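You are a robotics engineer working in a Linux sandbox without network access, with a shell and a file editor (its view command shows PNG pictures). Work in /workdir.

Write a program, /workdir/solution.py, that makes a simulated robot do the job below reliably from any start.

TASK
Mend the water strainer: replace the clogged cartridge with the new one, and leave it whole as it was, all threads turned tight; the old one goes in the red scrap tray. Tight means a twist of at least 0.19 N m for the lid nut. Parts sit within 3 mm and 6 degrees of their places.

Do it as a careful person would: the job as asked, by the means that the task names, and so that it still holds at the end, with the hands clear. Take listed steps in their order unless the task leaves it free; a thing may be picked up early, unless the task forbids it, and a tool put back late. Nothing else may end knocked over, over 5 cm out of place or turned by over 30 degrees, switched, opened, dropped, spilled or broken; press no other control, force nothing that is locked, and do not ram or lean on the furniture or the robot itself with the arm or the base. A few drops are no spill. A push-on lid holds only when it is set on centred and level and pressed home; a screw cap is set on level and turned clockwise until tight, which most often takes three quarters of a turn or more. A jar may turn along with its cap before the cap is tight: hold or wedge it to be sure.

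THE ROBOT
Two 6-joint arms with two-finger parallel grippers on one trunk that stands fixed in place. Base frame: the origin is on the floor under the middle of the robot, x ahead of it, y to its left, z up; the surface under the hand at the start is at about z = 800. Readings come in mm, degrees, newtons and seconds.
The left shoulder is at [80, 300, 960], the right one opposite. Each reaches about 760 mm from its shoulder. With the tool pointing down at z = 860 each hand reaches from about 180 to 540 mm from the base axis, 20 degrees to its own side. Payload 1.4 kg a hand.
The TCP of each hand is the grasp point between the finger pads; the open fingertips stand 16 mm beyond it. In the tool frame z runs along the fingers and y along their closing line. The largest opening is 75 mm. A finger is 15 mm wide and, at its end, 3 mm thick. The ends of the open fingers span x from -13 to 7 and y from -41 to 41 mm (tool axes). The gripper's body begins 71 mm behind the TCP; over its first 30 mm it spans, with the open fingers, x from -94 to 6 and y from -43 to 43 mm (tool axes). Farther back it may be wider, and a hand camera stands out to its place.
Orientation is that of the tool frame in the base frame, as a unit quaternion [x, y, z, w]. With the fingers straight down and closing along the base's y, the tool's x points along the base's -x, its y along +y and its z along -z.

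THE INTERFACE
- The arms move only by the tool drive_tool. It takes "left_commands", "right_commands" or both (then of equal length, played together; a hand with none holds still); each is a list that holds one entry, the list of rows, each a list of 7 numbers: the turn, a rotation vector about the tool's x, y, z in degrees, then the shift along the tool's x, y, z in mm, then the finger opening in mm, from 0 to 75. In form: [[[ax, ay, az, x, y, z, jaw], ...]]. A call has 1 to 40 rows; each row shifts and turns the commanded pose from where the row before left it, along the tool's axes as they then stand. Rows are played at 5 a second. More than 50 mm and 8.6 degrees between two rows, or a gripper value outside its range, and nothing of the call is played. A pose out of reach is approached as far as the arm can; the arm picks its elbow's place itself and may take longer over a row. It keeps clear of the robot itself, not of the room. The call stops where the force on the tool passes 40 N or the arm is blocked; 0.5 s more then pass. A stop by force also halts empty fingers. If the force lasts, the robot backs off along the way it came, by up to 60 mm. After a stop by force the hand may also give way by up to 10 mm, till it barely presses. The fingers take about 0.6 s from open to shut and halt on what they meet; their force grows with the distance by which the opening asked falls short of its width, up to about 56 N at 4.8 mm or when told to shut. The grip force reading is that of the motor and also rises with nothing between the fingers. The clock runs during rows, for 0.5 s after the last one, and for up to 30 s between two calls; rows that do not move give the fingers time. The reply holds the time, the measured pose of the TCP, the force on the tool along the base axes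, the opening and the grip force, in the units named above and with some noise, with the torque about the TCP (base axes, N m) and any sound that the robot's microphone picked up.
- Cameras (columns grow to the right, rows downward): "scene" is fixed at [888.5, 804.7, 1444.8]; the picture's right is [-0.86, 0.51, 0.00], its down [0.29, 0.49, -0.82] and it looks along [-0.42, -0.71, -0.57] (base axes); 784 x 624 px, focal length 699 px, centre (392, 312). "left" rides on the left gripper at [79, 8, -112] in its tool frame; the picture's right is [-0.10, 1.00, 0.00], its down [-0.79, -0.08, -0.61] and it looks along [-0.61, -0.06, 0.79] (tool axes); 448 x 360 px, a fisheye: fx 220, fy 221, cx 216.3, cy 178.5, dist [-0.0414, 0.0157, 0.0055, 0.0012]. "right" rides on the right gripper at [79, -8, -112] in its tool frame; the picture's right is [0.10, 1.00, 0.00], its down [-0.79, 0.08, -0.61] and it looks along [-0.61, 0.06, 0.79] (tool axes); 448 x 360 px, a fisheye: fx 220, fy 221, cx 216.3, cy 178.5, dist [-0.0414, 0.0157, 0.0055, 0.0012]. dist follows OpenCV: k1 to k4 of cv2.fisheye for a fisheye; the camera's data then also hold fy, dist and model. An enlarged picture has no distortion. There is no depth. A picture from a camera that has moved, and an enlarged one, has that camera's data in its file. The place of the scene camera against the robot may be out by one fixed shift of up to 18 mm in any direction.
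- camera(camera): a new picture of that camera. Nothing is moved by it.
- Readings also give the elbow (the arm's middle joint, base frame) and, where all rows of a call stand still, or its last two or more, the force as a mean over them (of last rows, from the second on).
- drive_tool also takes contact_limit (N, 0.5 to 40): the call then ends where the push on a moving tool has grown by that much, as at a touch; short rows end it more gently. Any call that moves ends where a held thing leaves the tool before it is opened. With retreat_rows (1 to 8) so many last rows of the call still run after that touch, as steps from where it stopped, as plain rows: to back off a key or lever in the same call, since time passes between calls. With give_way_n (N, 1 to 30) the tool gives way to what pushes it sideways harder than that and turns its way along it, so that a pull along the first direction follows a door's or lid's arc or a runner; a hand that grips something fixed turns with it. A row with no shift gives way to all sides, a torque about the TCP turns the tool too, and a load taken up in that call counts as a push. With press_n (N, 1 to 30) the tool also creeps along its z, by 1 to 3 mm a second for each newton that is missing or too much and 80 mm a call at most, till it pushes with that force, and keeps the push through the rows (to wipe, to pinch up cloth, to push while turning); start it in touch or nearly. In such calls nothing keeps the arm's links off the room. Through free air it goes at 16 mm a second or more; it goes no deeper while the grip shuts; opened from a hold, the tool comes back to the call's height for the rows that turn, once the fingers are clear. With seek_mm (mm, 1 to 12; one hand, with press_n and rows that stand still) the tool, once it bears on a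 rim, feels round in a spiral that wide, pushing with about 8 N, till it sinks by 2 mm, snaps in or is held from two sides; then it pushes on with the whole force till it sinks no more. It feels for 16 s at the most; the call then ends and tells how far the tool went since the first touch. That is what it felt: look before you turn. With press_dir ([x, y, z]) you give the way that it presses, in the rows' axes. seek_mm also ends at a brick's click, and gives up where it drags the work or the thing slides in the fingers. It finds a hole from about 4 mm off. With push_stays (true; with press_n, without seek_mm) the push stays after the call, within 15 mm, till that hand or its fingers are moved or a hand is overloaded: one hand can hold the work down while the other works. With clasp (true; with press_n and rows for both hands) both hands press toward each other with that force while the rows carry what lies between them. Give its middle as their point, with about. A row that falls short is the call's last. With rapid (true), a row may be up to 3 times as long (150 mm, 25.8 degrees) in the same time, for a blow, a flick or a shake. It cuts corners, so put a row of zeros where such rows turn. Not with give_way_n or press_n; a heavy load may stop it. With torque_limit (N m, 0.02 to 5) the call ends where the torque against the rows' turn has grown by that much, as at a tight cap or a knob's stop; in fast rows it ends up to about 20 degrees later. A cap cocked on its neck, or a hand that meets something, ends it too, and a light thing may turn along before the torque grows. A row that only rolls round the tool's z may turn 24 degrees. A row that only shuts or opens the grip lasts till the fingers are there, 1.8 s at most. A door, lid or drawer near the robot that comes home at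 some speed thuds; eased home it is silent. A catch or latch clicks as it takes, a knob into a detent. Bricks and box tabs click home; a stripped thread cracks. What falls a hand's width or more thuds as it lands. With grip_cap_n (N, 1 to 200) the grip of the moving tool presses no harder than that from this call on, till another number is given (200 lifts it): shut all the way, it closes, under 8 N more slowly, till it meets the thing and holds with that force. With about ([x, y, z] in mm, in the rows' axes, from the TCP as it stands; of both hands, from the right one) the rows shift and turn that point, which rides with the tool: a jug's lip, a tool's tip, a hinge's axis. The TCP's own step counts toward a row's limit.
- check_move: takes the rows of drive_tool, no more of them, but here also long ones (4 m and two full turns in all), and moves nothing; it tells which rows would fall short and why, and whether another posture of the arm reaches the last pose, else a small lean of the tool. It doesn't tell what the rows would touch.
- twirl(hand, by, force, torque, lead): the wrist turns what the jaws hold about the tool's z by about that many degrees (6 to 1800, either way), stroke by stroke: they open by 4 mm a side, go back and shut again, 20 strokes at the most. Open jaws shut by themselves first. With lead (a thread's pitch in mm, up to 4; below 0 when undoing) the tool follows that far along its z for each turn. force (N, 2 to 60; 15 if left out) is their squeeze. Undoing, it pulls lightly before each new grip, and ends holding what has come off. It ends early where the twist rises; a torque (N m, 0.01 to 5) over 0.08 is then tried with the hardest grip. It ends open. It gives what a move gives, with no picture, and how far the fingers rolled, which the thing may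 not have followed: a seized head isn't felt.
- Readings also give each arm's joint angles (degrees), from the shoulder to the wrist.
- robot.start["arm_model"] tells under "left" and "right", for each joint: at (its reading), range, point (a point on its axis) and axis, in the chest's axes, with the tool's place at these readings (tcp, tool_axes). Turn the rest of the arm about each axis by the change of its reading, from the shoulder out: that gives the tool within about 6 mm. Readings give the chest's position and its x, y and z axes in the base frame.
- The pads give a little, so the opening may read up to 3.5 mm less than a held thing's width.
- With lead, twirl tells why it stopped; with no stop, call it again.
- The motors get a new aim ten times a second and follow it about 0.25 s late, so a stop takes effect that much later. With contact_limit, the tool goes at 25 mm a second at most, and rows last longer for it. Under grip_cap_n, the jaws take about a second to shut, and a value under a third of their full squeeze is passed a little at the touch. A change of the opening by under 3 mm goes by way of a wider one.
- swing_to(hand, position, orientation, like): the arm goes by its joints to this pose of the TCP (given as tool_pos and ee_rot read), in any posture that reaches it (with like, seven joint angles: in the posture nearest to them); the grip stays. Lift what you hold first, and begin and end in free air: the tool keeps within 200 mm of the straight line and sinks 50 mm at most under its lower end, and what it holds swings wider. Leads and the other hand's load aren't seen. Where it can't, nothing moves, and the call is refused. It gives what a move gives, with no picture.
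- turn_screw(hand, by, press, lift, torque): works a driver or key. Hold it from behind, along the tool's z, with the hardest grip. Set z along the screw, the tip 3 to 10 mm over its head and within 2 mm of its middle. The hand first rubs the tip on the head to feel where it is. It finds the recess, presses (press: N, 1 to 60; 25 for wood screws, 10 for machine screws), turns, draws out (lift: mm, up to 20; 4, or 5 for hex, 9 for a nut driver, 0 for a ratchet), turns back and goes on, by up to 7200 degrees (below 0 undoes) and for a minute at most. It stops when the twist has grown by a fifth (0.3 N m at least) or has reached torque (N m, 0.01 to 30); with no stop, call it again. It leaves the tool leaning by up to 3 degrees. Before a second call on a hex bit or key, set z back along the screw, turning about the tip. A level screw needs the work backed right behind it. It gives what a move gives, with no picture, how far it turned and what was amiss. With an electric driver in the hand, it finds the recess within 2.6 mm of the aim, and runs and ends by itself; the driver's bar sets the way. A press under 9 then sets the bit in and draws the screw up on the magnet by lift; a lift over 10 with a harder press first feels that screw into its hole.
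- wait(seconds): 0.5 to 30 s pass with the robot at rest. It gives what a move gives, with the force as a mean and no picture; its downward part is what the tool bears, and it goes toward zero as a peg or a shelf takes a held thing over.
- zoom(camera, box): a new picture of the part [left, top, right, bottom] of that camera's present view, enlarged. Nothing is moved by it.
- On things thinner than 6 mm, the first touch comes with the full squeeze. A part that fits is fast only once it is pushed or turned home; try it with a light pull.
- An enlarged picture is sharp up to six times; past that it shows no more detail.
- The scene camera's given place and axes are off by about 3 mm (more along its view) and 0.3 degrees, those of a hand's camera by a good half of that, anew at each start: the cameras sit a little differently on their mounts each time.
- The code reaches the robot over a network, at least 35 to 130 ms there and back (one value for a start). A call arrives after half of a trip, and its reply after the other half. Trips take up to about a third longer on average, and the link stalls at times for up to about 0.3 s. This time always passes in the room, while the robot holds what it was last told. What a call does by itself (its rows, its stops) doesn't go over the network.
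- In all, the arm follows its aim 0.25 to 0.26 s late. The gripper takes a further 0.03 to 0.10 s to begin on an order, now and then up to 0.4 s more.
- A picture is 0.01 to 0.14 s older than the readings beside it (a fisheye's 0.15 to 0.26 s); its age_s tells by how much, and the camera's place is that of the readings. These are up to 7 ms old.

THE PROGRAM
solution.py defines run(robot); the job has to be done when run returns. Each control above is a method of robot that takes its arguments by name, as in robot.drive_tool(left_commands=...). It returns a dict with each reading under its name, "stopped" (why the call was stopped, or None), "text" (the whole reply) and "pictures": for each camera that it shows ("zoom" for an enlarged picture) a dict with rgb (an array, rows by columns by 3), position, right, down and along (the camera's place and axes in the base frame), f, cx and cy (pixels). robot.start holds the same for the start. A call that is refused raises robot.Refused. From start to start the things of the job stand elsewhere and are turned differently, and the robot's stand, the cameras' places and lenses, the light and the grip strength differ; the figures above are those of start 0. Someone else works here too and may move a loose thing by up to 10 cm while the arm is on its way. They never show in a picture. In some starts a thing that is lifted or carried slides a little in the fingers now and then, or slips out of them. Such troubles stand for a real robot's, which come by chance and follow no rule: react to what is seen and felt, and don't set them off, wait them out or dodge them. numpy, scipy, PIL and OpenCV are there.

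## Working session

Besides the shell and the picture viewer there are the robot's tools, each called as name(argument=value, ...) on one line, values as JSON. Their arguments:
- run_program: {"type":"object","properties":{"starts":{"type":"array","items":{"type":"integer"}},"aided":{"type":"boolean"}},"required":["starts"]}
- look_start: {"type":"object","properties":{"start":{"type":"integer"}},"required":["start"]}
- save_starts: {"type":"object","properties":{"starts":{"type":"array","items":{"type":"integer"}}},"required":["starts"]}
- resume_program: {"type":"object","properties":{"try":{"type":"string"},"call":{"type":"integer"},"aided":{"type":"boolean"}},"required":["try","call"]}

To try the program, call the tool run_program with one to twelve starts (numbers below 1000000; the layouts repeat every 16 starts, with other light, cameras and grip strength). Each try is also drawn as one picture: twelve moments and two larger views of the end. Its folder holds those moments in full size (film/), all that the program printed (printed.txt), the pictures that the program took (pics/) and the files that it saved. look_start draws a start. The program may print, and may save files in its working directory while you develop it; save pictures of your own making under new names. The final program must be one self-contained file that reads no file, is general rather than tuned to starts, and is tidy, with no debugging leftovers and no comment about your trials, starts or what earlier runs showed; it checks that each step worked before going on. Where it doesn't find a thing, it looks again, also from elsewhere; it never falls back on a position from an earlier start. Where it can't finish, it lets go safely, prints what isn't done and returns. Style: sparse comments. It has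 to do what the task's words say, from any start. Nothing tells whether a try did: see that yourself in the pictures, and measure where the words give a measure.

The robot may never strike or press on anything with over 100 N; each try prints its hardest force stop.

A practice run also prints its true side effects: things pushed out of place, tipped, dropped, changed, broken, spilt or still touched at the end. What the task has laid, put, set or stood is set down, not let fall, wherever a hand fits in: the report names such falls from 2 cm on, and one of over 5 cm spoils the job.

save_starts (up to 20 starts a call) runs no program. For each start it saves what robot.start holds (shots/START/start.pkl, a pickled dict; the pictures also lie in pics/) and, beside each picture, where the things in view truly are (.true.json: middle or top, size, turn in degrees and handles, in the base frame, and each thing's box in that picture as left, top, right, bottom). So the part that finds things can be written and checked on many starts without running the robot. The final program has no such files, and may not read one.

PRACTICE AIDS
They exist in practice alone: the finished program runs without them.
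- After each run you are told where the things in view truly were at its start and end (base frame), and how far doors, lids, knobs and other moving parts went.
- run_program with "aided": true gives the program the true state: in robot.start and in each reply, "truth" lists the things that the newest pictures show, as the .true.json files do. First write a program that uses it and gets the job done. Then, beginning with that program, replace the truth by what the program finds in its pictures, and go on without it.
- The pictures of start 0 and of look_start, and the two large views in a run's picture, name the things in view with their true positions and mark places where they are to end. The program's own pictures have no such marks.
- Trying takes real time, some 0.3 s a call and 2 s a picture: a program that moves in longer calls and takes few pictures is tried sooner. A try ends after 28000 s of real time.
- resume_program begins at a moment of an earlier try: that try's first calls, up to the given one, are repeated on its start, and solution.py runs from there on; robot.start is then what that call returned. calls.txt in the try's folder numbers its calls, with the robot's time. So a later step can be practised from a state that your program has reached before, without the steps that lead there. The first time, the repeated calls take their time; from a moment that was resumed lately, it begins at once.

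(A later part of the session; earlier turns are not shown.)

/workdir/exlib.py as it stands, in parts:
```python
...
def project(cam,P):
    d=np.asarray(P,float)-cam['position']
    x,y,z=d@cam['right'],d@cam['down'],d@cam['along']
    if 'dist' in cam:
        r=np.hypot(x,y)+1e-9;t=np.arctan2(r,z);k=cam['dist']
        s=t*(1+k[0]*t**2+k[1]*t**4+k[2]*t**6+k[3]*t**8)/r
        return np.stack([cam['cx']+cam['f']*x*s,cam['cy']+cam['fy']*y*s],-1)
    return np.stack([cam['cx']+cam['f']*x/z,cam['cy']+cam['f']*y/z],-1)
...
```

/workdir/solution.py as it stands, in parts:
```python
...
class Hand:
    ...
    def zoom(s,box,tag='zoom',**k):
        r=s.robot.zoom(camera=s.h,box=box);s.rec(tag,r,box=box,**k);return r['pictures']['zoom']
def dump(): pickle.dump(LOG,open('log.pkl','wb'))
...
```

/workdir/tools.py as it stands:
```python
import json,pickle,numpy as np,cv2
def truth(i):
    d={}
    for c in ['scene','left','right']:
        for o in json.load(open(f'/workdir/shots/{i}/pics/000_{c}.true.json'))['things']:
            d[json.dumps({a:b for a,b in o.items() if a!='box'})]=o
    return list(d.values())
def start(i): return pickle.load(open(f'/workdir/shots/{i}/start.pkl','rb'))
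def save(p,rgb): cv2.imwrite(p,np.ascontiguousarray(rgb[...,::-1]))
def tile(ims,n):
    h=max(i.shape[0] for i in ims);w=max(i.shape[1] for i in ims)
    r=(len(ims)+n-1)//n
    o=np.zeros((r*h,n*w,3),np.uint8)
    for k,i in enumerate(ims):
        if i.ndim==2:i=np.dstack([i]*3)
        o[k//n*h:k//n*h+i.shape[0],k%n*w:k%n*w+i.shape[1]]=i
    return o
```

View /workdir/v/a.png

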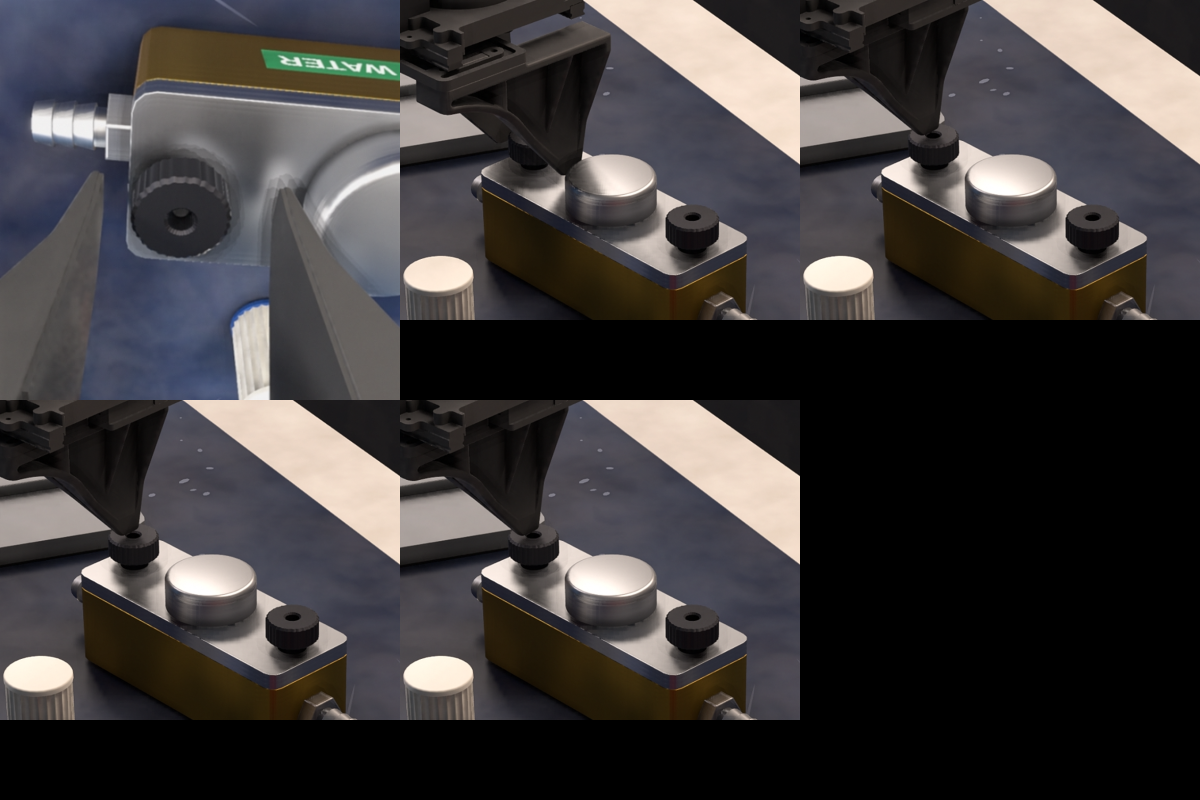

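```bash
cd /workdir; cat > t6.py <<'E'
from tools import *
from vis import *
from scipy.spatial.transform import Rotation as Rot
np.set_printoptions(linewidth=220,suppress=True,precision=2)
from scipy.ndimage import map_coordinates
for h in ['right','left']:
    out=[]
    for i in range(32):
        s=start(i);c=s['pictures'][h];g=np.log(c['rgb'].astype(np.float32).sum(2)+20)
        gx=np.abs(np.gradient(g,axis=1));gy=np.abs(np.gradient(g,axis=0))
        def peak(v,o):
            k=np.argmax(v[1:-1])+1;return o+k+.5*(v[k-1]-v[k+1])/(v[k-1]-2*v[k]+v[k+1])
        Rr=Rot.from_quat(s[h+'_ee_rot']).as_matrix();cp=(c['position']-s[h+'_tool_pos'])@Rr
        out.append([peak(gx[170:200,154:172].mean(0),154),peak(gx[170:200,262:282].mean(0),262),*cp,s[h+'_grip_width']])
    out=np.array(out);print(h,np.median(out,0),out.std(0));print(out[:,0]);print(out[:,1]);print(np.corrcoef(out.T)[0])
ims=[]
for st in [0,9,14]:
    for l in pickle.load(open(f'runs/004_start{st}/log.pkl','rb')):
        if l['tag']=='fing0':
            c=l['r']['pictures']['zoom'];im=c['rgb'].copy()
            for P in [[0,0,16],[6,0,16],[0,0,0],[6,0,0]]:
                u=project(c,l['p']+l['R']@P);cv2.circle(im,np.int32(u),3,(255,255,0),-1)
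            ims.append(im[::2,::2])
save('v/a.png',tile(ims,6))
E
python3 t6.py
```

```text
right [ 158.79  267.08   79.29   -7.88 -112.33   74.9 ] [2.04 3.79 0.88 0.74 0.15 0.16]
[159.25 158.77 159.48 159.5  157.18 162.37 159.06 158.82 158.81 158.02 161.74 160.33 157.05 157.92 167.01 160.78 158.46 157.1  159.01 157.21 160.2  160.09 156.97 159.31 155.9  158.18 157.16 157.89 157.3  158.6  157.32
 159.22]
[267.9  266.13 267.52 267.8  267.92 267.69 267.   268.   279.37 265.1  267.45 268.7  266.23 266.14 264.67 267.61 267.15 266.29 271.08 265.39 268.84 269.03 266.09 266.78 266.34 279.13 264.43 266.82 264.48 278.35 265.86
 265.6 ]
[ 1.    0.   -0.1   0.26 -0.39  0.04]
left [ 164.65  272.69   79.1     7.98 -112.3    75.1 ] [1.68 2.98 0.36 0.46 0.15 0.15]
[165.43 165.97 168.33 164.56 164.82 163.32 165.9  165.04 167.31 162.71 165.25 164.14 163.08 165.32 162.92 163.51 162.95 168.16 165.38 169.08 163.46 166.18 164.6  163.98 165.69 162.78 163.77 164.75 163.86 164.7  162.31
 163.47]
[274.47 275.45 265.98 273.09 273.91 264.8  271.41 268.7  274.73 271.89 272.98 273.17 272.66 264.75 272.01 272.03 272.76 273.4  277.08 276.4  273.72 272.85 270.85 272.06 274.63 270.76 266.38 271.88 272.59 272.72 270.1
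 273.5 ]
[ 1.    0.2   0.21 -0.18 -0.26 -0.24]
```

View /workdir/v/a.png

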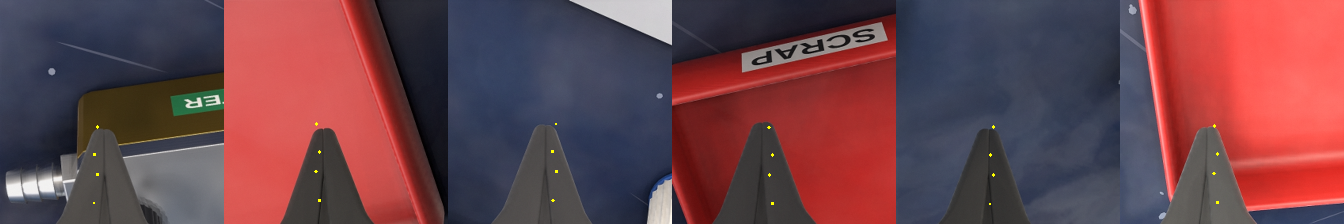

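```bash
mkdir -p /workdir/src; cd /workdir/src; cat > a_geom.py <<'E'
import cv2
import numpy as np
from scipy.ndimage import map_coordinates
from scipy.spatial.transform import Rotation

TABLE = 800.0
UP = np.array([0, 0, 1.0])


class Trouble(Exception):
    """A step that could not be done."""


# ---------------------------------------------------------------- geometry

def rot(v):
    return cv2.Rodrigues(np.radians(np.asarray(v, float)))[0]


def rotvec(R):
    return Rotation.from_matrix(R, ).as_rotvec(degrees=True)


def yawed(angle):
    return rot([0, 0, angle])


def yaw_of(R):
    return np.degrees(np.arctan2(R[1, 0], R[0, 0]))


def tilt_of(R):
    return np.degrees(np.arccos(np.clip(R[2, 2], -1, 1)))


def wrap(angle, period=360):
    return (angle + period / 2) % period - period / 2


def pose(p=(0, 0, 0), R=np.eye(3)):
    T = np.eye(4)
    T[:3, :3], T[:3, 3] = R, p
    return T


def carry(T, points):
    return np.asarray(points, float) @ T[:3, :3].T + T[:3, 3]


def shifted(T, d):
    return pose(T[:3, 3] + d, T[:3, :3])


def raised(T, dz):
    return shifted(T, UP * dz)


def gap(A, B):
    """The shift and turn, in base axes, that take pose A to pose B."""
    return np.r_[B[:3, 3] - A[:3, 3], rotvec(B[:3, :3] @ A[:3, :3].T)]


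def line(A, B, step=20.0, turn=6.0):
    d = gap(A, B)
    n = int(max(1, np.ceil(np.linalg.norm(d[:3]) / step), np.ceil(np.linalg.norm(d[3:]) / turn)))
    return [pose(A[:3, 3] + d[:3] * k / n, rot(d[3:] * k / n) @ A[:3, :3]) for k in range(1, n + 1)]


PINCH = np.array([0, 0, 10.0])


def hand_pose(point, yaw, lean):
    """Fingers down at `point`, their tips leaning toward the heading `yaw`."""
    R = yawed(yaw) @ rot([0, -lean, 0]) @ np.diag([-1.0, 1, -1])
    return pose(np.asarray(point, float) - R @ PINCH, R)


inv = np.linalg.inv


class Chain:
    """The six moving joints of one arm."""
    MOVING = [0, 1, 3, 4, 5, 6]

    def __init__(self, start, side):
        model = start['arm_model'][side]
        chest = pose(start['chest position'], np.array(start['chest axes']).T)
        self.q0 = np.array(model['at'])[self.MOVING]
        self.low, self.high = np.array(model['range'])[self.MOVING].T
        self.points = carry(chest, np.array(model['point'])[self.MOVING])
        axes = np.array(model['axis'])[self.MOVING] @ chest[:3, :3].T
        self.axes = axes / np.linalg.norm(axes, axis=1)[:, None]
        tool = Rotation.from_matrix(chest[:3, :3] @ np.array(model['tool_axes']).T).as_matrix()
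        self.tool = pose(carry(chest, model['tcp']), tool)

    def forward(self, q, jacobian=False):
        R, t, axes, points = np.eye(3), np.zeros(3), [], []
        for axis, point, angle in zip(self.axes, self.points, q - self.q0):
            axes.append(R @ axis)
            points.append(R @ point + t)
            R = R @ rot(axis * angle)
            t = points[-1] - R @ point
        T = pose(t, R) @ self.tool
        if not jacobian:
            return T
        return T, np.vstack([np.radians(np.cross(axes, T[:3, 3] - points)).T, np.transpose(axes)])

    def inverse(self, T, q):
        for _ in range(30):
            now, J = self.forward(q, True)
            e = gap(now, T)
            if np.abs(e).max() < .01:
                return q
            d = np.linalg.solve(J.T @ J + 1e-3 * np.eye(6), J.T @ e)
            q = q + d * min(1, 25 / np.abs(d).max())
            q[2] = max(q[2], 13.0)
        return None
E
sed -i 's/from_matrix(R, )/from_matrix(R)/' a_geom.py
cat > b_vision.py <<'E'


# ---------------------------------------------------------------- pictures

LIGHT, BRASS, RED, BLUE = range(4)


class View:
    """One picture with its camera; `fix` takes the read frame to the estimated true one."""

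    def __init__(self, data, fix=np.eye(4)):
        self.rgb = data['rgb']
        self.eye = carry(fix, data['position'])
        self.axes = np.array([data['right'], data['down'], data['along']]) @ fix[:3, :3].T
        self.f = np.array([data['f'], data.get('fy', data['f'])])
        self.centre = np.array([data['cx'], data['cy']])
        self.dist = data.get('dist')
        self.mask = np.zeros(self.rgb.shape[:2], np.uint8)
        r, g, b = np.moveaxis(cv2.GaussianBlur(self.rgb.astype(np.float32), (0, 0), .7), -1, 0)
        total = r + g + b + 45
        self.layers = [np.log(total), 3 * (r + .5 * g - 1.5 * b) / total,
                       1.5 * (2 * r - g - b) / total, 3 * (b - r) / total]

    def project(self, points):
        c = (np.asarray(points, float) - self.eye) @ self.axes.T
        if self.dist is None:
            return self.centre + self.f * c[..., :2] / np.maximum(c[..., 2:], 1)
        r = np.linalg.norm(c[..., :2], axis=-1, keepdims=True) + 1e-9
        t = np.arctan2(r, c[..., 2:])
        t = t * (1 + sum(k * t ** (2 * i + 2) for i, k in enumerate(self.dist)))
        return self.centre + self.f * c[..., :2] * t / r

    def scale(self, points):
        """Pixels to a millimetre at these points."""
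        d = np.asarray(points) - self.eye
        return self.f[0] / np.maximum(d @ self.axes[2] if self.dist is None else np.linalg.norm(d, axis=-1), 30)

    def shows(self, u):
        h, w = self.mask.shape
        x, y = np.clip(u[..., 0], 0, w - 1).astype(int), np.clip(u[..., 1], 0, h - 1).astype(int)
        return (x > 2) & (y > 2) & (x < w - 3) & (y < h - 3) & (self.mask[y, x] == 0)

    def cover(self, points):
        u = np.clip(self.project(points), -5e3, 5e3)
        cv2.fillConvexPoly(self.mask, cv2.convexHull(np.int32(u)), 1)

    def cover_fingers(self, T, jaw):
        sections = [(17, (-7, 5), (-1.5, 4)), (-20, (-25, 8), (-1.5, 14)), (-60, (-70, 9), (-1.5, 34))]
        for s in (-1, 1):
            self.cover(carry(T, [[x, s * (jaw / 2 + y), z] for z, xs, ys in sections for x in xs for y in ys]))


def sample(layer, u):
    return map_coordinates(layer, [u[..., 1] - .5, u[..., 0] - .5], order=1, mode='nearest')


# ---------------------------------------------------------------- shapes and their edges
# A solid is an upright prism: middle x, y, half sizes, corner radius, foot and top.

def disc(x, r, z0, z1):
    return (x, 0, r, r, r, z0, z1)


def outline(solid, z, step):
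    x, y, hx, hy, r = solid[:5]
    points, normals = [], []
    for k, (sx, sy) in enumerate([(1, 1), (-1, 1), (-1, -1), (1, -1)]):
        corner = np.array([x + sx * (hx - r), y + sy * (hy - r)])
        n = max(2, int(r * np.pi / 2 / step))
        a = (k + (np.arange(n) + .5) / n) * np.pi / 2
        normals.append(np.c_[np.cos(a), np.sin(a)])
        points.append(corner + r * normals[-1])
        out = np.array([np.cos((k + 1) * np.pi / 2), np.sin((k + 1) * np.pi / 2)])
        length = 2 * ((hy if k % 2 else hx) - r)
        n = int(length / step)
        normals.append(np.tile(out, (n, 1)))
        points.append(corner + r * out + np.outer((np.arange(n) + .5) / max(n, 1) * length, [-out[1], out[0]]))
    points, normals = np.vstack(points), np.vstack(normals)
    return np.c_[points, np.full(len(points), z)], np.c_[normals, np.zeros(len(points))]


def hidden(points, eye, solids):
    d = eye - points
    d /= np.linalg.norm(d, axis=1)[:, None]
    Q = points[:, None] + d[:, None] * np.r_[1:12:1.0, 12:110:2.5][None, :, None]
    out = np.zeros(len(points), bool)
    for x, y, hx, hy, r, z0, z1 in solids:
        ax = np.maximum(np.abs(Q[..., 0] - x) - hx + r, 0)
        ay = np.maximum(np.abs(Q[..., 1] - y) - hy + r, 0)
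        out |= ((np.hypot(ax, ay) < r - .05) & (Q[..., 2] > z0 + .05) & (Q[..., 2] < z1 - .05)).any(1)
    return out


class Edges:
    """Edge samples seen from `eye`: place, way out, way along, colour layer, and whether the inside is higher."""

    def __init__(self, eye, solids):
        self.eye, self.solids, self.rows = eye, list(solids), []

    def add(self, points, out, along, layer, sign):
        n = len(points)
        self.rows.append(np.c_[points, np.broadcast_to(out, (n, 3)), np.broadcast_to(along, (n, 3)),
                               np.full(n, layer), np.full(n, sign)])

    def rim(self, solid, z, layer, sign, side='all', out=None, step=2.0):
        P, N = outline(solid, z, step)
        facing = ((self.eye - P) * N).sum(1) / np.linalg.norm(self.eye - P, axis=1)
        k = {'all': facing > -2, 'near': facing > .06, 'far': facing < -.02}[side]
        self.add(P[k], N[k] if out is None else out, np.cross(UP, N[k]), layer, sign)

    def flanks(self, solid, layer, sign, step=2.0):
        P, N = outline(solid, solid[5], .3 if solid[2] < 30 else 1)
        facing = ((self.eye - P) * N).sum(1)
        z = np.arange(solid[5] + step / 2, solid[6], step)
        for i in np.nonzero(facing * np.roll(facing, -1) < 0)[0]:
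            self.add(np.c_[np.tile(P[i, :2], (len(z), 1)), z], N[i], UP, layer, sign)

    def silhouette(self, solid, layer, sign, step=2.0):
        self.rim(solid, solid[6], layer, sign, 'far', step=step)
        self.rim(solid, solid[5], layer, sign, 'near', -UP, step)
        self.flanks(solid, layer, sign, step)

    def visible(self):
        E = np.vstack(self.rows)
        return E[~hidden(E[:, :3] + .15 * E[:, 3:6], self.eye, self.solids)]


STUD_X, BODY_TOP, LID_TOP = 56.0, 42.0, 50.0
BODY = (0, 0, 70, 26, 6, 0, BODY_TOP)
PLATE = (0, 0, 70, 26, 6, BODY_TOP, LID_TOP)
DOME = disc(0, 22, LID_TOP, 66)
BARBS = [(s * 85, 0, 16, 10, 1, 11, 31) for s in (-1, 1)]


def strainer_shape(lid=True, nuts=(-1, 1)):
    def edges(eye):
        e = Edges(eye, [BODY] + BARBS)
        e.rim(BODY, 0, BRASS, 1, 'near', -UP)
        e.flanks(BODY, BRASS, 1)
        if lid:
            e.solids += [PLATE, DOME]
            e.rim(BODY, BODY_TOP, BRASS, 1, 'near', UP)
            e.rim(PLATE, LID_TOP, LIGHT, 1)
        else:
            e.rim(BODY, BODY_TOP, BRASS, 1, 'far')
        for s in nuts:
            e.solids.append(disc(s * STUD_X, 12.1, 55.3, 65.8))
            e.silhouette(e.solids[-1], LIGHT, -1, 1.5)
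        return e.visible()
    return edges


# ---------------------------------------------------------------- fitting a shape to a picture

def in_picture(view, E, T):
    P = carry(T, E[:, :3])
    u = view.project(P)
    along = view.project(P + .1 * E[:, 6:9] @ T[:3, :3].T) - u
    n = np.c_[along[:, 1], -along[:, 0]] / (np.linalg.norm(along, axis=1)[:, None] + 1e-9)
    out = view.project(P + .1 * E[:, 3:6] @ T[:3, :3].T) - u
    return P, u, n * np.sign((out * n).sum(1))[:, None]


def signed(values, sign):
    """Edge response with the expected polarity; sign 0 takes either."""
    return np.where(sign == 0, np.abs(values), values * sign)


def candidates(view, shape, T, reach, turns=(0,), lifts=(0,), step=2.5, keep=3):
    """The best poses on a grid round T, by the agreement of edge directions."""
    blur = max(1.0, .6 * step * view.scale(T[:3, 3]))
    fields = []
    for layer in view.layers:
        gy, gx = np.gradient(layer)
        fields.append(cv2.GaussianBlur(np.dstack([gx, gy]) / (np.hypot(gx, gy) + .05)[..., None], (0, 0), blur) * blur)
    fields = np.array(fields)
    h, w = view.mask.shape
    g = step * np.arange(-int(reach / step), int(reach / step) + 1)
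    shifts = np.array([[x, y, 0] for x in g for y in g])
    found = []
    for turn in turns:
        turned = pose(T[:3, 3], yawed(turn) @ T[:3, :3])
        E = shape(carry(inv(turned), view.eye))
        E = E[::1 + len(E) // 200]
        for dz in lifts:
            P, _, n = in_picture(view, E, raised(turned, dz))
            U = view.project(P[None] + shifts[:, None])
            G = fields[E[:, 9].astype(int), np.clip(U[..., 1], 0, h - 1).astype(int), np.clip(U[..., 0], 0, w - 1).astype(int)]
            score = (np.clip(signed(-(G * n).sum(-1), E[:, 10]), -.3, .8) * view.shows(U)).mean(1)
            found += [(score[i], shifted(turned, shifts[i] + UP * dz)) for i in np.argsort(-score)[:keep]]
    return [T for _, T in sorted(found, key=lambda f: -f[0])[:keep]]


class Fit:
    def __init__(self, T, score, seen):
        self.T, self.score, self.seen = T, score, seen


def refine(view, shape, T, prior, sigma, widths=(3, 2, 1.5, 1, .7, .5, .4, .4)):
    """Pulls the shape's edges onto the picture's; sigma says how far it may stray from the prior."""
    stiffness = 1 / np.array(sigma, float) ** 2
    for k, width in enumerate(widths):
        if k % 3 == 0:
            E = shape(carry(inv(T), view.eye))
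        P, u, n = in_picture(view, E, T)
        px = view.scale(P)
        w = np.maximum(width * px, 1.2)
        offsets = np.linspace(-2, 2, 33) * w[:, None]
        U = u[:, None] + offsets[..., None] * n[:, None]
        g = np.zeros(offsets.shape)
        for layer in set(E[:, 9].astype(int)):
            m = E[:, 9] == layer
            half = .75 * n[m, None]
            g[m] = sample(view.layers[layer], U[m] - half) - sample(view.layers[layer], U[m] + half)
        g = np.maximum(signed(g, E[:, 10:11]), 0)
        best = np.arange(len(g)), (g ** 2 * np.exp(-.5 * (offsets / w[:, None]) ** 2)).argmax(1)
        peak = g ** 3 * (np.abs(offsets - offsets[best][:, None]) <= np.maximum(1.5, w / 4)[:, None]) + 1e-12
        d = (peak * offsets).sum(1) / peak.sum(1)
        shown = view.shows(u)
        trust = shown * g[best] ** 2 / (g[best] ** 2 + .06 ** 2)
        moves = [np.broadcast_to(a, P.shape) for a in np.eye(3)] + [np.radians(np.cross(a, P - T[:3, 3])) for a in np.eye(3)]
        J = np.array([((view.project(P + .1 * m) - u) * n).sum(1) * 10 for m in moves]).T
        pull, x = gap(T, prior), np.zeros(6)
        for _ in range(4):
            weight = trust / (1 + ((d - J @ x) / (.6 * w)) ** 2) / (3 * w) ** 2
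            x = np.linalg.solve(J.T @ (J * weight[:, None]) + np.diag(stiffness), J.T @ (weight * d) + stiffness * pull)
        T = pose(T[:3, 3] + x[:3], rot(x[3:]) @ T[:3, :3])
    hits = trust * np.exp(-.5 * ((d - J @ x) / np.maximum(.5 * px, 1)) ** 2)
    fit = Fit(T, hits.sum() / max(shown.sum(), .4 * len(shown), 1), shown.mean())
    fit.u, fit.hits, fit.res, fit.E = u, hits, (d - J @ x) / px, E  # DEV
    return fit


def locate(view, shape, T, sigma, reach, turns=(0,), lifts=(0,), step=2.5):
    starts = candidates(view, shape, T, reach, turns, lifts, step) + [T]
    return max((refine(view, shape, S, T, sigma) for S in starts), key=lambda fit: fit.score)
E
cat > c_arm.py <<'E'


# ---------------------------------------------------------------- one arm

FRICTION = np.array([.3, 1.1, 1.05, .85, .55, .65])


class Arm:
    """Moves a hand to true poses, allowing for joint friction and for the offset of the joint readings."""

    def __init__(self, robot, side):
        self.robot, self.side = robot, side
        self.chain = Chain(robot.start, side)
        self.bias = np.zeros(6)
        self.lag = {1: FRICTION.copy(), -1: -FRICTION}
        self.q = self.chain.q0.copy()
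        self.take(robot.start)
        self.aim = self.q.copy()
        self.jaw = min(self.width, 75.0)
        self.lens = View(robot.start['pictures'][side], inv(self.read))
        self.shoulder = self.chain.points[0]

    def take(self, reply):
        def get(name):
            return reply[f'{self.side}_{name}']
        self.reply = reply
        self.read = pose(get('tool_pos'), Rotation.from_quat(get('ee_rot')).as_matrix())
        joints = np.array(get('joint angles'))[Chain.MOVING]
        q = self.chain.inverse(self.read, joints)
        self.q = joints if q is None else q
        self.width = get('grip_width')
        self.force = np.array(reply.get(f'{self.side}_mean force', get('ft_force')))
        self.torque = np.array(get('ft_torque'))

    @property
    def T(self):
        return self.chain.forward(self.q + self.bias)

    def heading(self, point):
        return np.degrees(np.arctan2(point[1] - self.shoulder[1], point[0] - self.shoulder[0]))

    def joints_for(self, T, seed=None):
        """The readings at which the hand truly has this pose, or None."""
        if seed is None:
            seed = np.array([0, 35, 70, 65, 90, 0.0])
            seed[0] = self.heading(T[:3, 3]) * np.sign(self.chain.axes[0][2])
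        q = self.chain.inverse(T, seed + self.bias)
        return None if q is None else q - self.bias

    def room(self, q):
        """Degrees left to the nearest limit."""
        if q is None:
            return -99.0
        return min((q - self.chain.low).min(), (self.chain.high - q).min(), (q[2] - 20) / 2)

    def play(self, aims, jaws, **options):
        rows, before = [], self.chain.forward(self.aim)
        for aim, jaw in zip(aims, jaws):
            for T in line(before, self.chain.forward(aim), 45, 8.4):
                step = inv(before) @ T
                rows.append([float(v) for v in (*rotvec(step[:3, :3]), *step[:3, 3], jaw)])
                before = T
        self.aim, self.jaw = aims[-1], jaws[-1]
        for k in range(0, len(rows), 40):
            self.take(self.robot.drive_tool(**{f'{self.side}_commands': [rows[k:k + 40]]}, **options))
            if self.reply['stopped'] or 'out of reach' in self.reply['text']:
                raise Trouble('move stopped: %s %s' % (self.reply['stopped'], self.reply['text'][-400:]))

    def follow(self, path, jaw=None, learn=True):
        qs = [self.q]
        for T in path:
            qs.append(self.joints_for(T, qs[-1]))
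            if self.room(qs[-1]) < 0:
                raise Trouble('a pose is out of reach')
        way, run, last, aims = np.zeros(6), np.zeros(6), self.q.copy(), []
        for q in qs[1:]:
            moved = np.abs(q - last) > .2
            new = np.where(moved, np.sign(q - last), way)
            run = np.where(new == way, run, 0) + np.abs(q - last) * moved
            way, last = new, np.where(moved, q, last)
            lag = np.select([way > 0, way < 0], [self.lag[1], self.lag[-1]], (self.lag[1] + self.lag[-1]) / 2)
            aims.append(np.clip(q + lag, self.chain.low + .3, self.chain.high - .3))
        aims += aims[-1:]
        self.play(aims, [self.jaw if jaw is None else jaw] * len(aims))
        if learn:
            for s in (1, -1):
                k = (way == s) & (run > 1.2)
                self.lag[s][k] += .4 * np.clip(self.aim - self.q - self.lag[s], -1, 1)[k]

    def move(self, T, jaw=None, step=20.0, learn=True):
        self.follow(line(self.T, T, step), jaw, learn)

    def rest(self, jaw=None, rows=2, **options):
        """Stops pushing: the aim goes to where the arm is."""
        aim = np.clip(self.q + (self.lag[1] + self.lag[-1]) / 2, self.chain.low + .3, self.chain.high - .3)
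        self.play([aim] * rows, [self.jaw if jaw is None else jaw] * rows, **options)

    def look(self, points=None, pad=8):
        """A picture from the hand, enlarged on the points if any are given."""
        if points is None:
            data = self.robot.camera(camera=self.side)['pictures'][self.side]
        else:
            u = self.lens.project(carry(inv(self.T), points))
            h, w = self.lens.mask.shape
            half = np.clip(np.ptp(u, axis=0).max() / 2 + pad, 32, 115)
            x, y = np.clip((u.min(0) + u.max(0)) / 2, [half + 40, half], [w - 40 - half, h - half])
            box = [int(v) for v in (x - half, y - half, x + half, y + half)]
            data = self.robot.zoom(camera=self.side, box=box)['pictures']['zoom']
        view = View(data, self.T @ inv(self.read))
        view.cover_fingers(self.T, self.width)
        return view


class Whereabouts:
    """Kalman filter for the joint offsets of both arms and the strainer's x, y and heading."""

    def __init__(self, arms, T):
        self.arms, self.x = arms, np.r_[T[:2, 3], yaw_of(T)]
        self.P = np.zeros((15, 15))
        for k, arm in enumerate(arms):
            J = arm.chain.forward(np.array([0, 35, 70, 65, 90, 0.0]), True)[1]
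            spread = inv(J) @ np.diag([6, 6, 4, 3, 3, 3.0])
            self.P[6 * k:6 * k + 6, 6 * k:6 * k + 6] = spread @ spread.T
        self.P[12:, 12:] = np.diag([30, 30, 10.0]) ** 2

    @property
    def T(self):
        return pose([*self.x[:2], TABLE], yawed(self.x[2]))

    def update(self, arm, seen):
        """`seen`: the strainer's pose as a picture from this arm gave it."""
        k = slice(0, 6) if arm is self.arms[0] else slice(6, 12)
        in_hand = inv(arm.T) @ seen
        self.P[k, k] += np.diag([.15, .1, .1, .12, .12, .1]) ** 2
        off = gap(self.T, seen)
        self.P[12:, 12:] += np.diag([1, 1, .7]) ** 2
        prior, shift = np.r_[self.arms[0].bias, self.arms[1].bias, self.x], np.zeros(15)
        for _ in range(3):
            T, J = arm.chain.forward(arm.q + arm.bias, True)
            seen = T @ in_hand
            H = np.zeros((6, 15))
            H[:, k] = -np.vstack([J[:3] + np.radians(np.cross(J[3:].T, seen[:3, 3] - T[:3, 3])).T, J[3:]])
            H[[0, 1, 5], [12, 13, 14]] = 1
            gain = self.P @ H.T @ inv(H @ self.P @ H.T + np.diag([.3, .3, .3, .2, .2, .15]) ** 2)
            shift = gain @ (gap(self.T, seen) + H @ shift)
            self.arms[0].bias, self.arms[1].bias, self.x = np.split(prior + shift, [6, 12])
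        self.P -= gain @ H @ self.P
E
cat > dev.py <<'E'

# ---- development hooks
import pickle, os, time
np.set_printoptions(linewidth=200, suppress=True, precision=1)
_out = open('out.txt', 'w', buffering=1); _n = [0]; CALLS = [0]; TRUTH = {}; NOW = [0]
def log(*a): print('[%d|%.0f]' % (CALLS[0], NOW[0]), *a, file=_out)
def shot(tag, view, *fits):
    im = view.rgb.copy()
    cs, _ = cv2.findContours(view.mask, cv2.RETR_LIST, cv2.CHAIN_APPROX_SIMPLE); cv2.drawContours(im, cs, -1, (0, 255, 255), 1)
    for f in fits:
        for u, h in zip(f.u, f.hits):
            if np.abs(u).max() < 3000: cv2.circle(im, (int(u[0] * 16 - 8), int(u[1] * 16 - 8)), 9, (0, 255, 0) if h > .4 else (255, 0, 0), -1, cv2.LINE_AA, 4)
    cv2.putText(im, '%d %s ' % (CALLS[0], tag) + ' '.join('%.2f' % f.score for f in fits), (5, 18), 0, .6, (255, 255, 0), 2)
    os.makedirs('dbg', exist_ok=True); _n[0] += 1
    cv2.imwrite('dbg/%03d_%d_%s.jpg' % (_n[0], CALLS[0], tag), im[..., ::-1], [cv2.IMWRITE_JPEG_QUALITY, 92])
    d = {k: v for k, v in view.__dict__.items() if k != 'layers'}
    pickle.dump((d, [f.T for f in fits], dict(TRUTH)), open('dbg/%03d_%d_%s.pkl' % (_n[0], CALLS[0], tag), 'wb'))
class Spy:
    def __init__(s, robot): s._r = robot; s.start = robot.start; s.Refused = robot.Refused; s.note(robot.start)
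    def note(s, r):
        NOW[0] = r.get('t', NOW[0])
        if 'truth' in r:
            nuts = [o for o in r['truth'] if o['name'] == 'lid nut']
            TRUTH.update({o['name']: o for o in r['truth']}); TRUTH['nuts'] = nuts
    def __getattr__(s, name):
        def call(**k):
            r = getattr(s._r, name)(**k); CALLS[0] += 1; s.note(r); return r
        return call
def tr(*names):
    out = []
    for n in names:
        for o in (TRUTH.get('nuts', []) if n == 'nuts' else [TRUTH[k] for k in TRUTH if n in k and k != 'nuts' and 'centre' in TRUTH[k]]):
            out.append('%s %s y%d t%d' % (o['name'][-8:], [int(v) for v in o['centre']], o['yaw'], o['tilt']))
    return ' | '.join(out)
E
cat > x1.py <<'E'

def box_points(T, hx, hy, z0, z1): return carry(T, [[x, y, z] for x in (-hx, hx) for y in (-hy, hy) for z in (z0, z1)])
def run(robot):
    robot = Spy(robot)
    b = TRUTH['strainer body']
    arms = [Arm(robot, 'right'), Arm(robot, 'left')]; A = arms[0]
    W = Whereabouts(arms, pose(b['centre'], yawed(b['yaw'])))
    def sight(nuts, reach=8, **k):
        v = A.look(box_points(W.T, 72, 28, 0, 66))
        f = locate(v, strainer_shape(True, nuts), W.T, (15, 15, 15, 5, 5, 5), reach, **k)
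        log('sight', '%.2f' % f.score, gap(W.T, f.T)); shot('s', v, f); W.update(A, f.T); log('  bias', A.bias, W.x)
    c = lambda z: carry(W.T, [56, 0, z])
    h = A.heading(c(0))
    A.move(hand_pose(carry(W.T, [0, 0, 110]), h, 10)); sight((-1, 1), 30, turns=(-4, 0, 4), lifts=(-10, 0, 10))
    for d in (-50, 50):
        A.move(hand_pose(c(85), h + d, 10), jaw=44); sight((-1, 1))
    def stroke(a, b, z, jaw=None, learn=True, n=None):
        n = n or int(abs(b - a) / 7.5) + 1
        A.follow([hand_pose(c(z), h + a + (b - a) * k / n, 10) for k in range(1, n + 1)], jaw, learn)
    def err(): return carry(inv(W.T), carry(A.T, PINCH)) - [56, 0, 0]
    stroke(50, -50, 85)
    z = 60.5
    A.move(hand_pose(c(z), h - 50, 10), step=8); sight((-1, 1)); log('down', err())
    for k in range(int(os.environ.get('N', 14))):
        A.rest(0, 4); A.rest(); log('grip', err(), A.width, A.reply['right_grasp_force'], A.force)
        if k == 0:
            for j in range(8):
                stroke(-50 + j * 1.5, -50 + (j + 1) * 1.5, z, learn=False); log('  t', A.torque * 100, A.aim - A.q, tr('nuts', 'body'))
            stroke(-38, 50, z, learn=False)
        else:
            stroke(-50, 50, z, learn=False)
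        log('turned', err(), A.force, A.torque * 100, A.aim - A.q, tr('nuts', 'body'))
        v = A.look(box_points(shifted(W.T, W.T[:3, 0] * 56), 20, 20, 45, 75)); shot('n', v)
        nut = min(TRUTH['nuts'], key=lambda o: o['centre'][1])
        z = nut['centre'][2] - 800 + 2.5
        if z > 60.5 + 9: break
        A.rest(44, 3); stroke(50, -50, z); log('back', err(), tr('nuts'))
E
cd ..; cat > mk.sh <<'E'
#!/bin/bash
cd /workdir/src; cat a_geom.py b_vision.py c_arm.py dev.py "$@" > ../solution.py; python3 -m py_compile ../solution.py
E
cat > sheet.py <<'E'
import sys,glob,cv2
from tools import *
# sheet.py run pattern size cols [slice]
d=sys.argv[1]
if d=='last': d=sorted(glob.glob('/workdir/runs/*'))[-1]
elif not d.startswith('/'): d=glob.glob('/workdir/runs/'+d+'*')[0]
f=sorted(sum([glob.glob(d+'/'+(p if '/' in p else 'dbg/'+p+'.jpg')) for p in sys.argv[2].split(',')],[]))
if len(sys.argv)>5: f=eval('f['+sys.argv[5]+']')
s=int(sys.argv[3]);ims=[cv2.imread(x)[...,::-1] for x in f]
save('/workdir/v/a.png',tile([cv2.resize(i,(s,s*i.shape[0]//i.shape[1]),interpolation=cv2.INTER_AREA) for i in ims],int(sys.argv[4])));print(len(f))
E
chmod +x mk.sh; ./mk.sh x1.py
```

```text
(no output)
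```

run_program(starts=[0], aided=true)

```text
start 0: the program ran to its end; ended at 181 s after 101 calls; force stops 0; side effects: none; picture: runs/008_start0/film.png
truly, at the start (base frame, mm): strainer body middle [378.0, -104.0, 830.0], turned -77.0 degrees; new cartridge middle [478.0, -89.0, 825.0], turned 152.0 degrees; strainer lid middle [378.0, -104.0, 854.0], turned -77.0 degrees; lid nut middle [365.0, -50.0, 858.0], turned -77.0 degrees; lid nut middle [391.0, -159.0, 858.0], turned -77.0 degrees; red scrap tray top [418.0, 113.0, 804.0], turned -89.0 degrees; strainer leaflet middle [383.0, 401.0, 933.0], turned -92.0 degrees; spares board middle [395.0, -372.0, 810.0], turned -101.0 degrees; scrap tray middle [418.0, 113.0, 815.0], turned -89.0 degrees; tool head middle [555.0, -304.0, 825.0], turned 147.0 degrees; green sample pin middle [570.0, 229.0, 831.0], turned -90.0 degrees; yellow sample pin middle [548.0, 157.0, 831.0], turned -90.0 degrees; silver sample puck middle [570.0, 250.0, 812.0], turned -90.0 degrees; white sample pin middle [540.0, 133.0, 831.0], turned -90.0 degrees; yellow sample pin middle [590.0, 243.0, 831.0], turned -90.0 degrees; green sample pin middle [572.0, 157.0, 831.0], turned -90.0 degrees
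truly, at the end (base frame, mm): strainer body middle [378.0, -104.0, 830.0], turned -77.0 degrees; new cartridge middle [478.0, -89.0, 825.0], turned 152.0 degrees; strainer lid middle [378.0, -104.0, 854.0], turned -77.0 degrees; lid nut middle [365.0, -50.0, 858.0], turned -77.0 degrees; lid nut middle [391.0, -159.0, 862.0], turned -122.0 degrees; red scrap tray top [418.0, 113.0, 804.0], turned -89.0 degrees; strainer leaflet middle [383.0, 401.0, 933.0], turned -92.0 degrees; tool head middle [555.0, -304.0, 825.0], turned 147.0 degrees; spares board middle [395.0, -372.0, 810.0], turned -101.0 degrees; scrap tray middle [418.0, 113.0, 815.0], turned -89.0 degrees; scan button middle [688.0, -200.0, 863.0], slid to -0.0 (shut 0.0, open 3.0); right shutter button middle [688.0, -110.0, 863.0], slid to -0.0 (shut 0.0, open 3.0); red sample pin middle [560.0, 119.0, 831.0], turned -90.0 degrees; left shutter button middle [688.0, -20.0, 863.0], slid to -0.0 (shut 0.0, open 3.0); white sample pin middle [540.0, 133.0, 831.0], turned -90.0 degrees; green sample pin middle [570.0, 229.0, 831.0], turned -90.0 degrees
truly, parts that move: right shutter button slides from 0 (shut) to 3 (open) mm: -0 at the start, -0 to -0 on the way, -0 at the end; scan button slides from 0 (shut) to 3 (open) mm: -0 at the start, -0 to -0 on the way, -0 at the end; left shutter button slides from 0 (shut) to 3 (open) mm: -0 at the start, -0 to -0 on the way, -0 at the end
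```

```bash
cd /workdir; d=$(ls -d runs/*|tail -1); sed 's/lid nut \[365, -50, 858\] y-77 t0//; s/ner body \[378, -104, 830\] y-77 t0/=/' $d/out.txt; python3 sheet.py last '*_n' 250 5
```

```text
[2|3] sight 0.82 [ 3.2  0.2  1.5 -0.7 -1.5  1.1]
[2|3]   bias [-0.5  0.8 -0.7  0.9 -1.4 -0.2] [ 377.5 -102.4  -75.9]
[4|7] sight 0.82 [-0.9 -0.4  0.5  0.5  0.3 -1.1]
[4|7]   bias [-0.3  0.5 -0.3  0.8 -0.9  0.7] [ 376.7 -103.2  -77.7]
[6|12] sight 0.91 [-5.5 -0.1  0.5  0.5  1.4  2.1]
[6|12]   bias [-0.5  0.7 -0.6  0.3 -0.6 -1. ] [ 376.2 -104.4  -74.1]
[9|17] sight 0.82 [ 3.6 -0.2 -1.5 -0.1 -0.6 -1.3]
[9|17]   bias [-0.4  0.1  0.   0.5 -0.9 -1.9] [ 374.7 -105.7  -74.5]
[9|17] down [-0.9 -3.4 60. ]
[11|20] grip [-0.7 -3.6 60.1] 24.0 56.2 [-0.2 -0.7  0.6]
[12|22]   t [-39.  30.  -9.] [-0.  -0.  -0.3 -1.2  0.1 -1.1]  | lid nut [391, -159, 858] y-76 t0 | =
[13|22]   t [-28.  15. -12.] [-0.1 -0.1 -1.2 -1.3  0.1 -1. ]  | lid nut [391, -159, 858] y-75 t0 | =
[14|23]   t [-21.  19.  -7.] [-0.1 -0.1 -0.1 -1.4  0.2 -1.1]  | lid nut [391, -159, 858] y-73 t0 | =
[15|24]   t [-27.  26.  -4.] [-0.1 -0.1 -0.1 -1.4  0.2 -1. ]  | lid nut [391, -159, 858] y-72 t0 | =
[16|25]   t [-23.  19.  -8.] [-0.1 -0.1 -0.2 -1.4  0.1 -1.2]  | lid nut [391, -159, 858] y-70 t0 | =
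[17|26]   t [-20.  17.  -2.] [-0.1 -0.1 -0.2 -1.4  0.1 -0.9]  | lid nut [391, -159, 858] y-69 t0 | =
[18|27]   t [-22.  14.  -6.] [-0.1 -0.1 -0.2 -1.4  0.1 -1.1]  | lid nut [391, -159, 858] y-67 t0 | =
[19|28]   t [-19.  12.  -9.] [-0.  -0.1 -0.2 -1.4  0.3 -1. ]  | lid nut [391, -159, 858] y-66 t0 | =
[20|32] turned [ 1.9 -0.8 60.2] [-0.3 -1.7  0.4] [ 7. 39. -5.] [ 0.7 -0.1 -0.2  0.7 -0.3 -1.5]  | lid nut [391, -159, 858] y21 t0 | ner body [378, -104, 831] y-77 t0
[23|36] back [-0.5  1.5 60.1]  | lid nut [391, -159, 858] y21 t0
[25|39] grip [ 1.2 -1.4 60. ] 23.7 56.0 [-2.3 -0.5  0.4]
[26|43] turned [-0.   0.9 60.5] [3.2 0.  2.5] [11. 49. -5.] [ 0.6 -0.1 -0.1  1.2 -0.  -1.7]  | lid nut [391, -159, 859] y119 t0 | ner body [378, -104, 831] y-77 t0
[29|48] back [-0.5 -0.3 60.2]  | lid nut [391, -159, 859] y120 t0
[31|50] grip [-0.  -2.5 60.1] 23.5 55.7 [-1.2 -0.7 -1.2]
[32|54] turned [ 0.7  0.3 60.9] [ 1.6 -1.6  0.6] [ 6. 32. -8.] [ 0.6 -1.3 -0.2  1.1 -0.1 -1.2]  | lid nut [391, -159, 859] y-141 t0 | ner body [378, -104, 831] y-77 t0
[35|58] back [-0.3 -0.6 60.7]  | lid nut [391, -159, 859] y-140 t0
[37|61] grip [-0.1 -2.3 60.4] 23.6 55.8 [-0.5 -0.2  0.3]
[38|65] turned [ 0.6  0.5 60.8] [ 0.6 -1.9  1.2] [ 16.  48. -11.] [ 0.7 -0.2 -0.   1.1  0.1 -1.3]  | lid nut [391, -159, 859] y-41 t0 | ner body [378, -104, 831] y-77 t0
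[41|70] back [-1.2  0.5 60.9]  | lid nut [391, -159, 859] y-41 t0
[43|72] grip [-0.5 -2.1 60.7] 23.6 55.8 [-0.1  0.6  0.5]
[44|76] turned [ 0.9  0.3 60.9] [ 0.2 -1.8  1.7] [ 20.  27. -13.] [ 0.6 -0.2 -0.   1.  -0.3 -1.3]  | lid nut [391, -159, 859] y59 t0 | =
[47|81] back [ 0.7  1.6 60.8]  | lid nut [391, -159, 859] y59 t0
[49|83] grip [ 0.9 -0.8 60.7] 23.6 56.2 [-0.6 -0.8 -0.4]
[50|87] turned [-1.   1.6 61.2] [ 0.  -1.5  1.1] [ 17.  48. -10.] [ 0.6 -0.3  0.2  1.3  0.2 -1.7]  | lid nut [391, -159, 860] y158 t0 | ner body [378, -104, 831] y-77 t0
[53|92] back [-0.5  1.6 61.4]  | lid nut [391, -159, 860] y159 t0
[55|94] grip [ 0.6 -1.1 60.9] 23.3 56.0 [-0.6  0.9  1.5]
[56|98] turned [-0.4  1.4 61.6] [3.2 0.5 0.3] [ 7. 41. -8.] [ 0.5 -1.3 -0.1  1.7 -0.1 -1.5]  | lid nut [391, -159, 860] y-101 t0 | ner body [378, -104, 831] y-77 t0
[59|103] back [-0.4 -0.8 61.4]  | lid nut [391, -159, 860] y-101 t0
[61|105] grip [-0.7 -2.5 61. ] 23.5 56.6 [0.7 0.  2.1]
[62|109] turned [ 0.9  0.2 61.3] [ 1.2 -1.3  2.1] [22. 48. -5.] [ 0.5 -0.4 -0.   1.3 -0.4 -1.6]  | lid nut [391, -159, 860] y-2 t0 | ner body [378, -104, 831] y-77 t0
[65|114] back [-0.8  0.9 61.2]  | lid nut [391, -159, 860] y-2 t0
[67|116] grip [-0.  -1.9 61.1] 23.3 55.6 [-0.5 -0.3  2.2]
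[68|120] turned [ 0.2  0.9 61.4] [ 2.  -0.1  3.3] [ 14.  47. -10.] [ 0.6 -0.3 -0.   1.5 -0.2 -1.7]  | lid nut [391, -159, 860] y98 t0 | ner body [378, -104, 831] y-77 t0
[71|125] back [-0.   0.1 61.8]  | lid nut [391, -159, 860] y98 t0
[73|127] grip [-0.1 -1.6 61.3] 23.5 56.0 [ 1.1 -0.7  2.5]
[74|131] turned [ 0.   0.9 61.9] [ 2.6 -0.4  0.8] [15. 44. -4.] [ 0.6 -1.2 -0.2  1.7  0.  -1.3]  | lid nut [391, -159, 861] y-163 t0 | ner body [378, -104, 831] y-77 t0
[77|136] back [-0.8  1.4 62.5]  | lid nut [391, -159, 861] y-161 t0
[79|138] grip [-0.1 -1.6 62.1] 23.7 55.2 [1.  0.4 2.5]
[80|142] turned [ 0.1  0.8 62.5] [ 2.7 -1.   3.5] [ 15.  45. -11.] [ 0.6 -0.2 -0.2  1.8 -0.2 -1.7]  | lid nut [391, -159, 861] y-62 t0 | ner body [378, -104, 831] y-77 t0
[83|147] back [-1.1  2.3 62.4]  | lid nut [391, -159, 861] y-61 t0
[85|150] grip [-0.1 -1.5 62.2] 23.4 56.1 [ 0.3 -0.9  2.7]
[86|153] turned [-0.2  1.  62.3] [ 0.8 -2.1  3.4] [ 13.  29. -10.] [ 0.5 -0.2 -0.2  2.2 -0.3 -1.6]  | lid nut [391, -159, 861] y38 t0 | =
[89|158] back [-0.9  1.3 62.1]  | lid nut [391, -159, 861] y38 t0
[91|160] grip [ 0.  -1.5 61.8] 23.4 56.2 [-0.2  0.   2.2]
[92|164] turned [-0.2  1.  62.2] [ 1.1 -1.2  3.8] [16. 38. -5.] [ 0.5 -0.3 -0.1  2.4 -0.2 -1.7]  | lid nut [391, -159, 862] y138 t0 | ner body [378, -104, 831] y-77 t0
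[95|169] back [-1.6  0.1 62.4]  | lid nut [391, -159, 862] y138 t0
[97|172] grip [-1.3 -2.4 62. ] 23.7 55.7 [-0.3 -0.5  2.4]
[98|176] turned [ 1.1  0.1 62.8] [ 2.3 -1.   1. ] [14. 34. -8.] [ 0.6 -1.3 -0.4  2.7 -0.4 -1.4]  | lid nut [391, -159, 862] y-123 t0 | ner body [378, -104, 831] y-77 t0
[101|181] back [ 0.3 -2.4 62.7]  | lid nut [391, -159, 862] y-122 t0
14
```

```bash
cd /workdir; ls src; ls -l --time-style=full-iso runs/008_start0/dbg/*.jpg | awk '{print $7,$9}' | cut -c1-8,19- | head -20; for d in runs/004* runs/005* runs/006* runs/007* runs/008*; do echo $d $(stat -c %y $d/solution.py | cut -c12-19) $(stat -c %y $d/printed.txt | cut -c12-19) $(stat -c %y $d/film.png | cut -c12-19); done
```

```text
a_geom.py
b_vision.py
c_arm.py
dev.py
x1.py
23:53:01 runs/008_start0/dbg/001_2_s.jpg
23:53:07 runs/008_start0/dbg/002_4_s.jpg
23:53:13 runs/008_start0/dbg/003_6_s.jpg
23:53:20 runs/008_start0/dbg/004_9_s.jpg
23:53:55 runs/008_start0/dbg/005_21_n.jpg
23:54:25 runs/008_start0/dbg/006_27_n.jpg
23:54:56 runs/008_start0/dbg/007_33_n.jpg
23:55:23 runs/008_start0/dbg/008_39_n.jpg
23:55:49 runs/008_start0/dbg/009_45_n.jpg
23:56:15 runs/008_start0/dbg/010_51_n.jpg
23:56:45 runs/008_start0/dbg/011_57_n.jpg
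23:57:10 runs/008_start0/dbg/012_63_n.jpg
23:57:30 runs/008_start0/dbg/013_69_n.jpg
23:57:56 runs/008_start0/dbg/014_75_n.jpg
23:58:21 runs/008_start0/dbg/015_81_n.jpg
23:58:44 runs/008_start0/dbg/016_87_n.jpg
23:59:04 runs/008_start0/dbg/017_93_n.jpg
23:59:30 runs/008_start0/dbg/018_99_n.jpg
runs/004_start0 23:24:55 23:26:39 00:00:00
runs/004_start14 23:24:59 23:26:59 00:00:00
runs/004_start9 23:24:57 23:26:54 00:00:00
runs/005_start0 23:34:16 23:34:18 00:00:00
runs/006_start0 23:40:47 23:44:03 00:00:00
runs/007_start0 23:45:03 23:47:52 00:00:00
runs/008_start0 23:52:53 23:52:54 00:00:00
```

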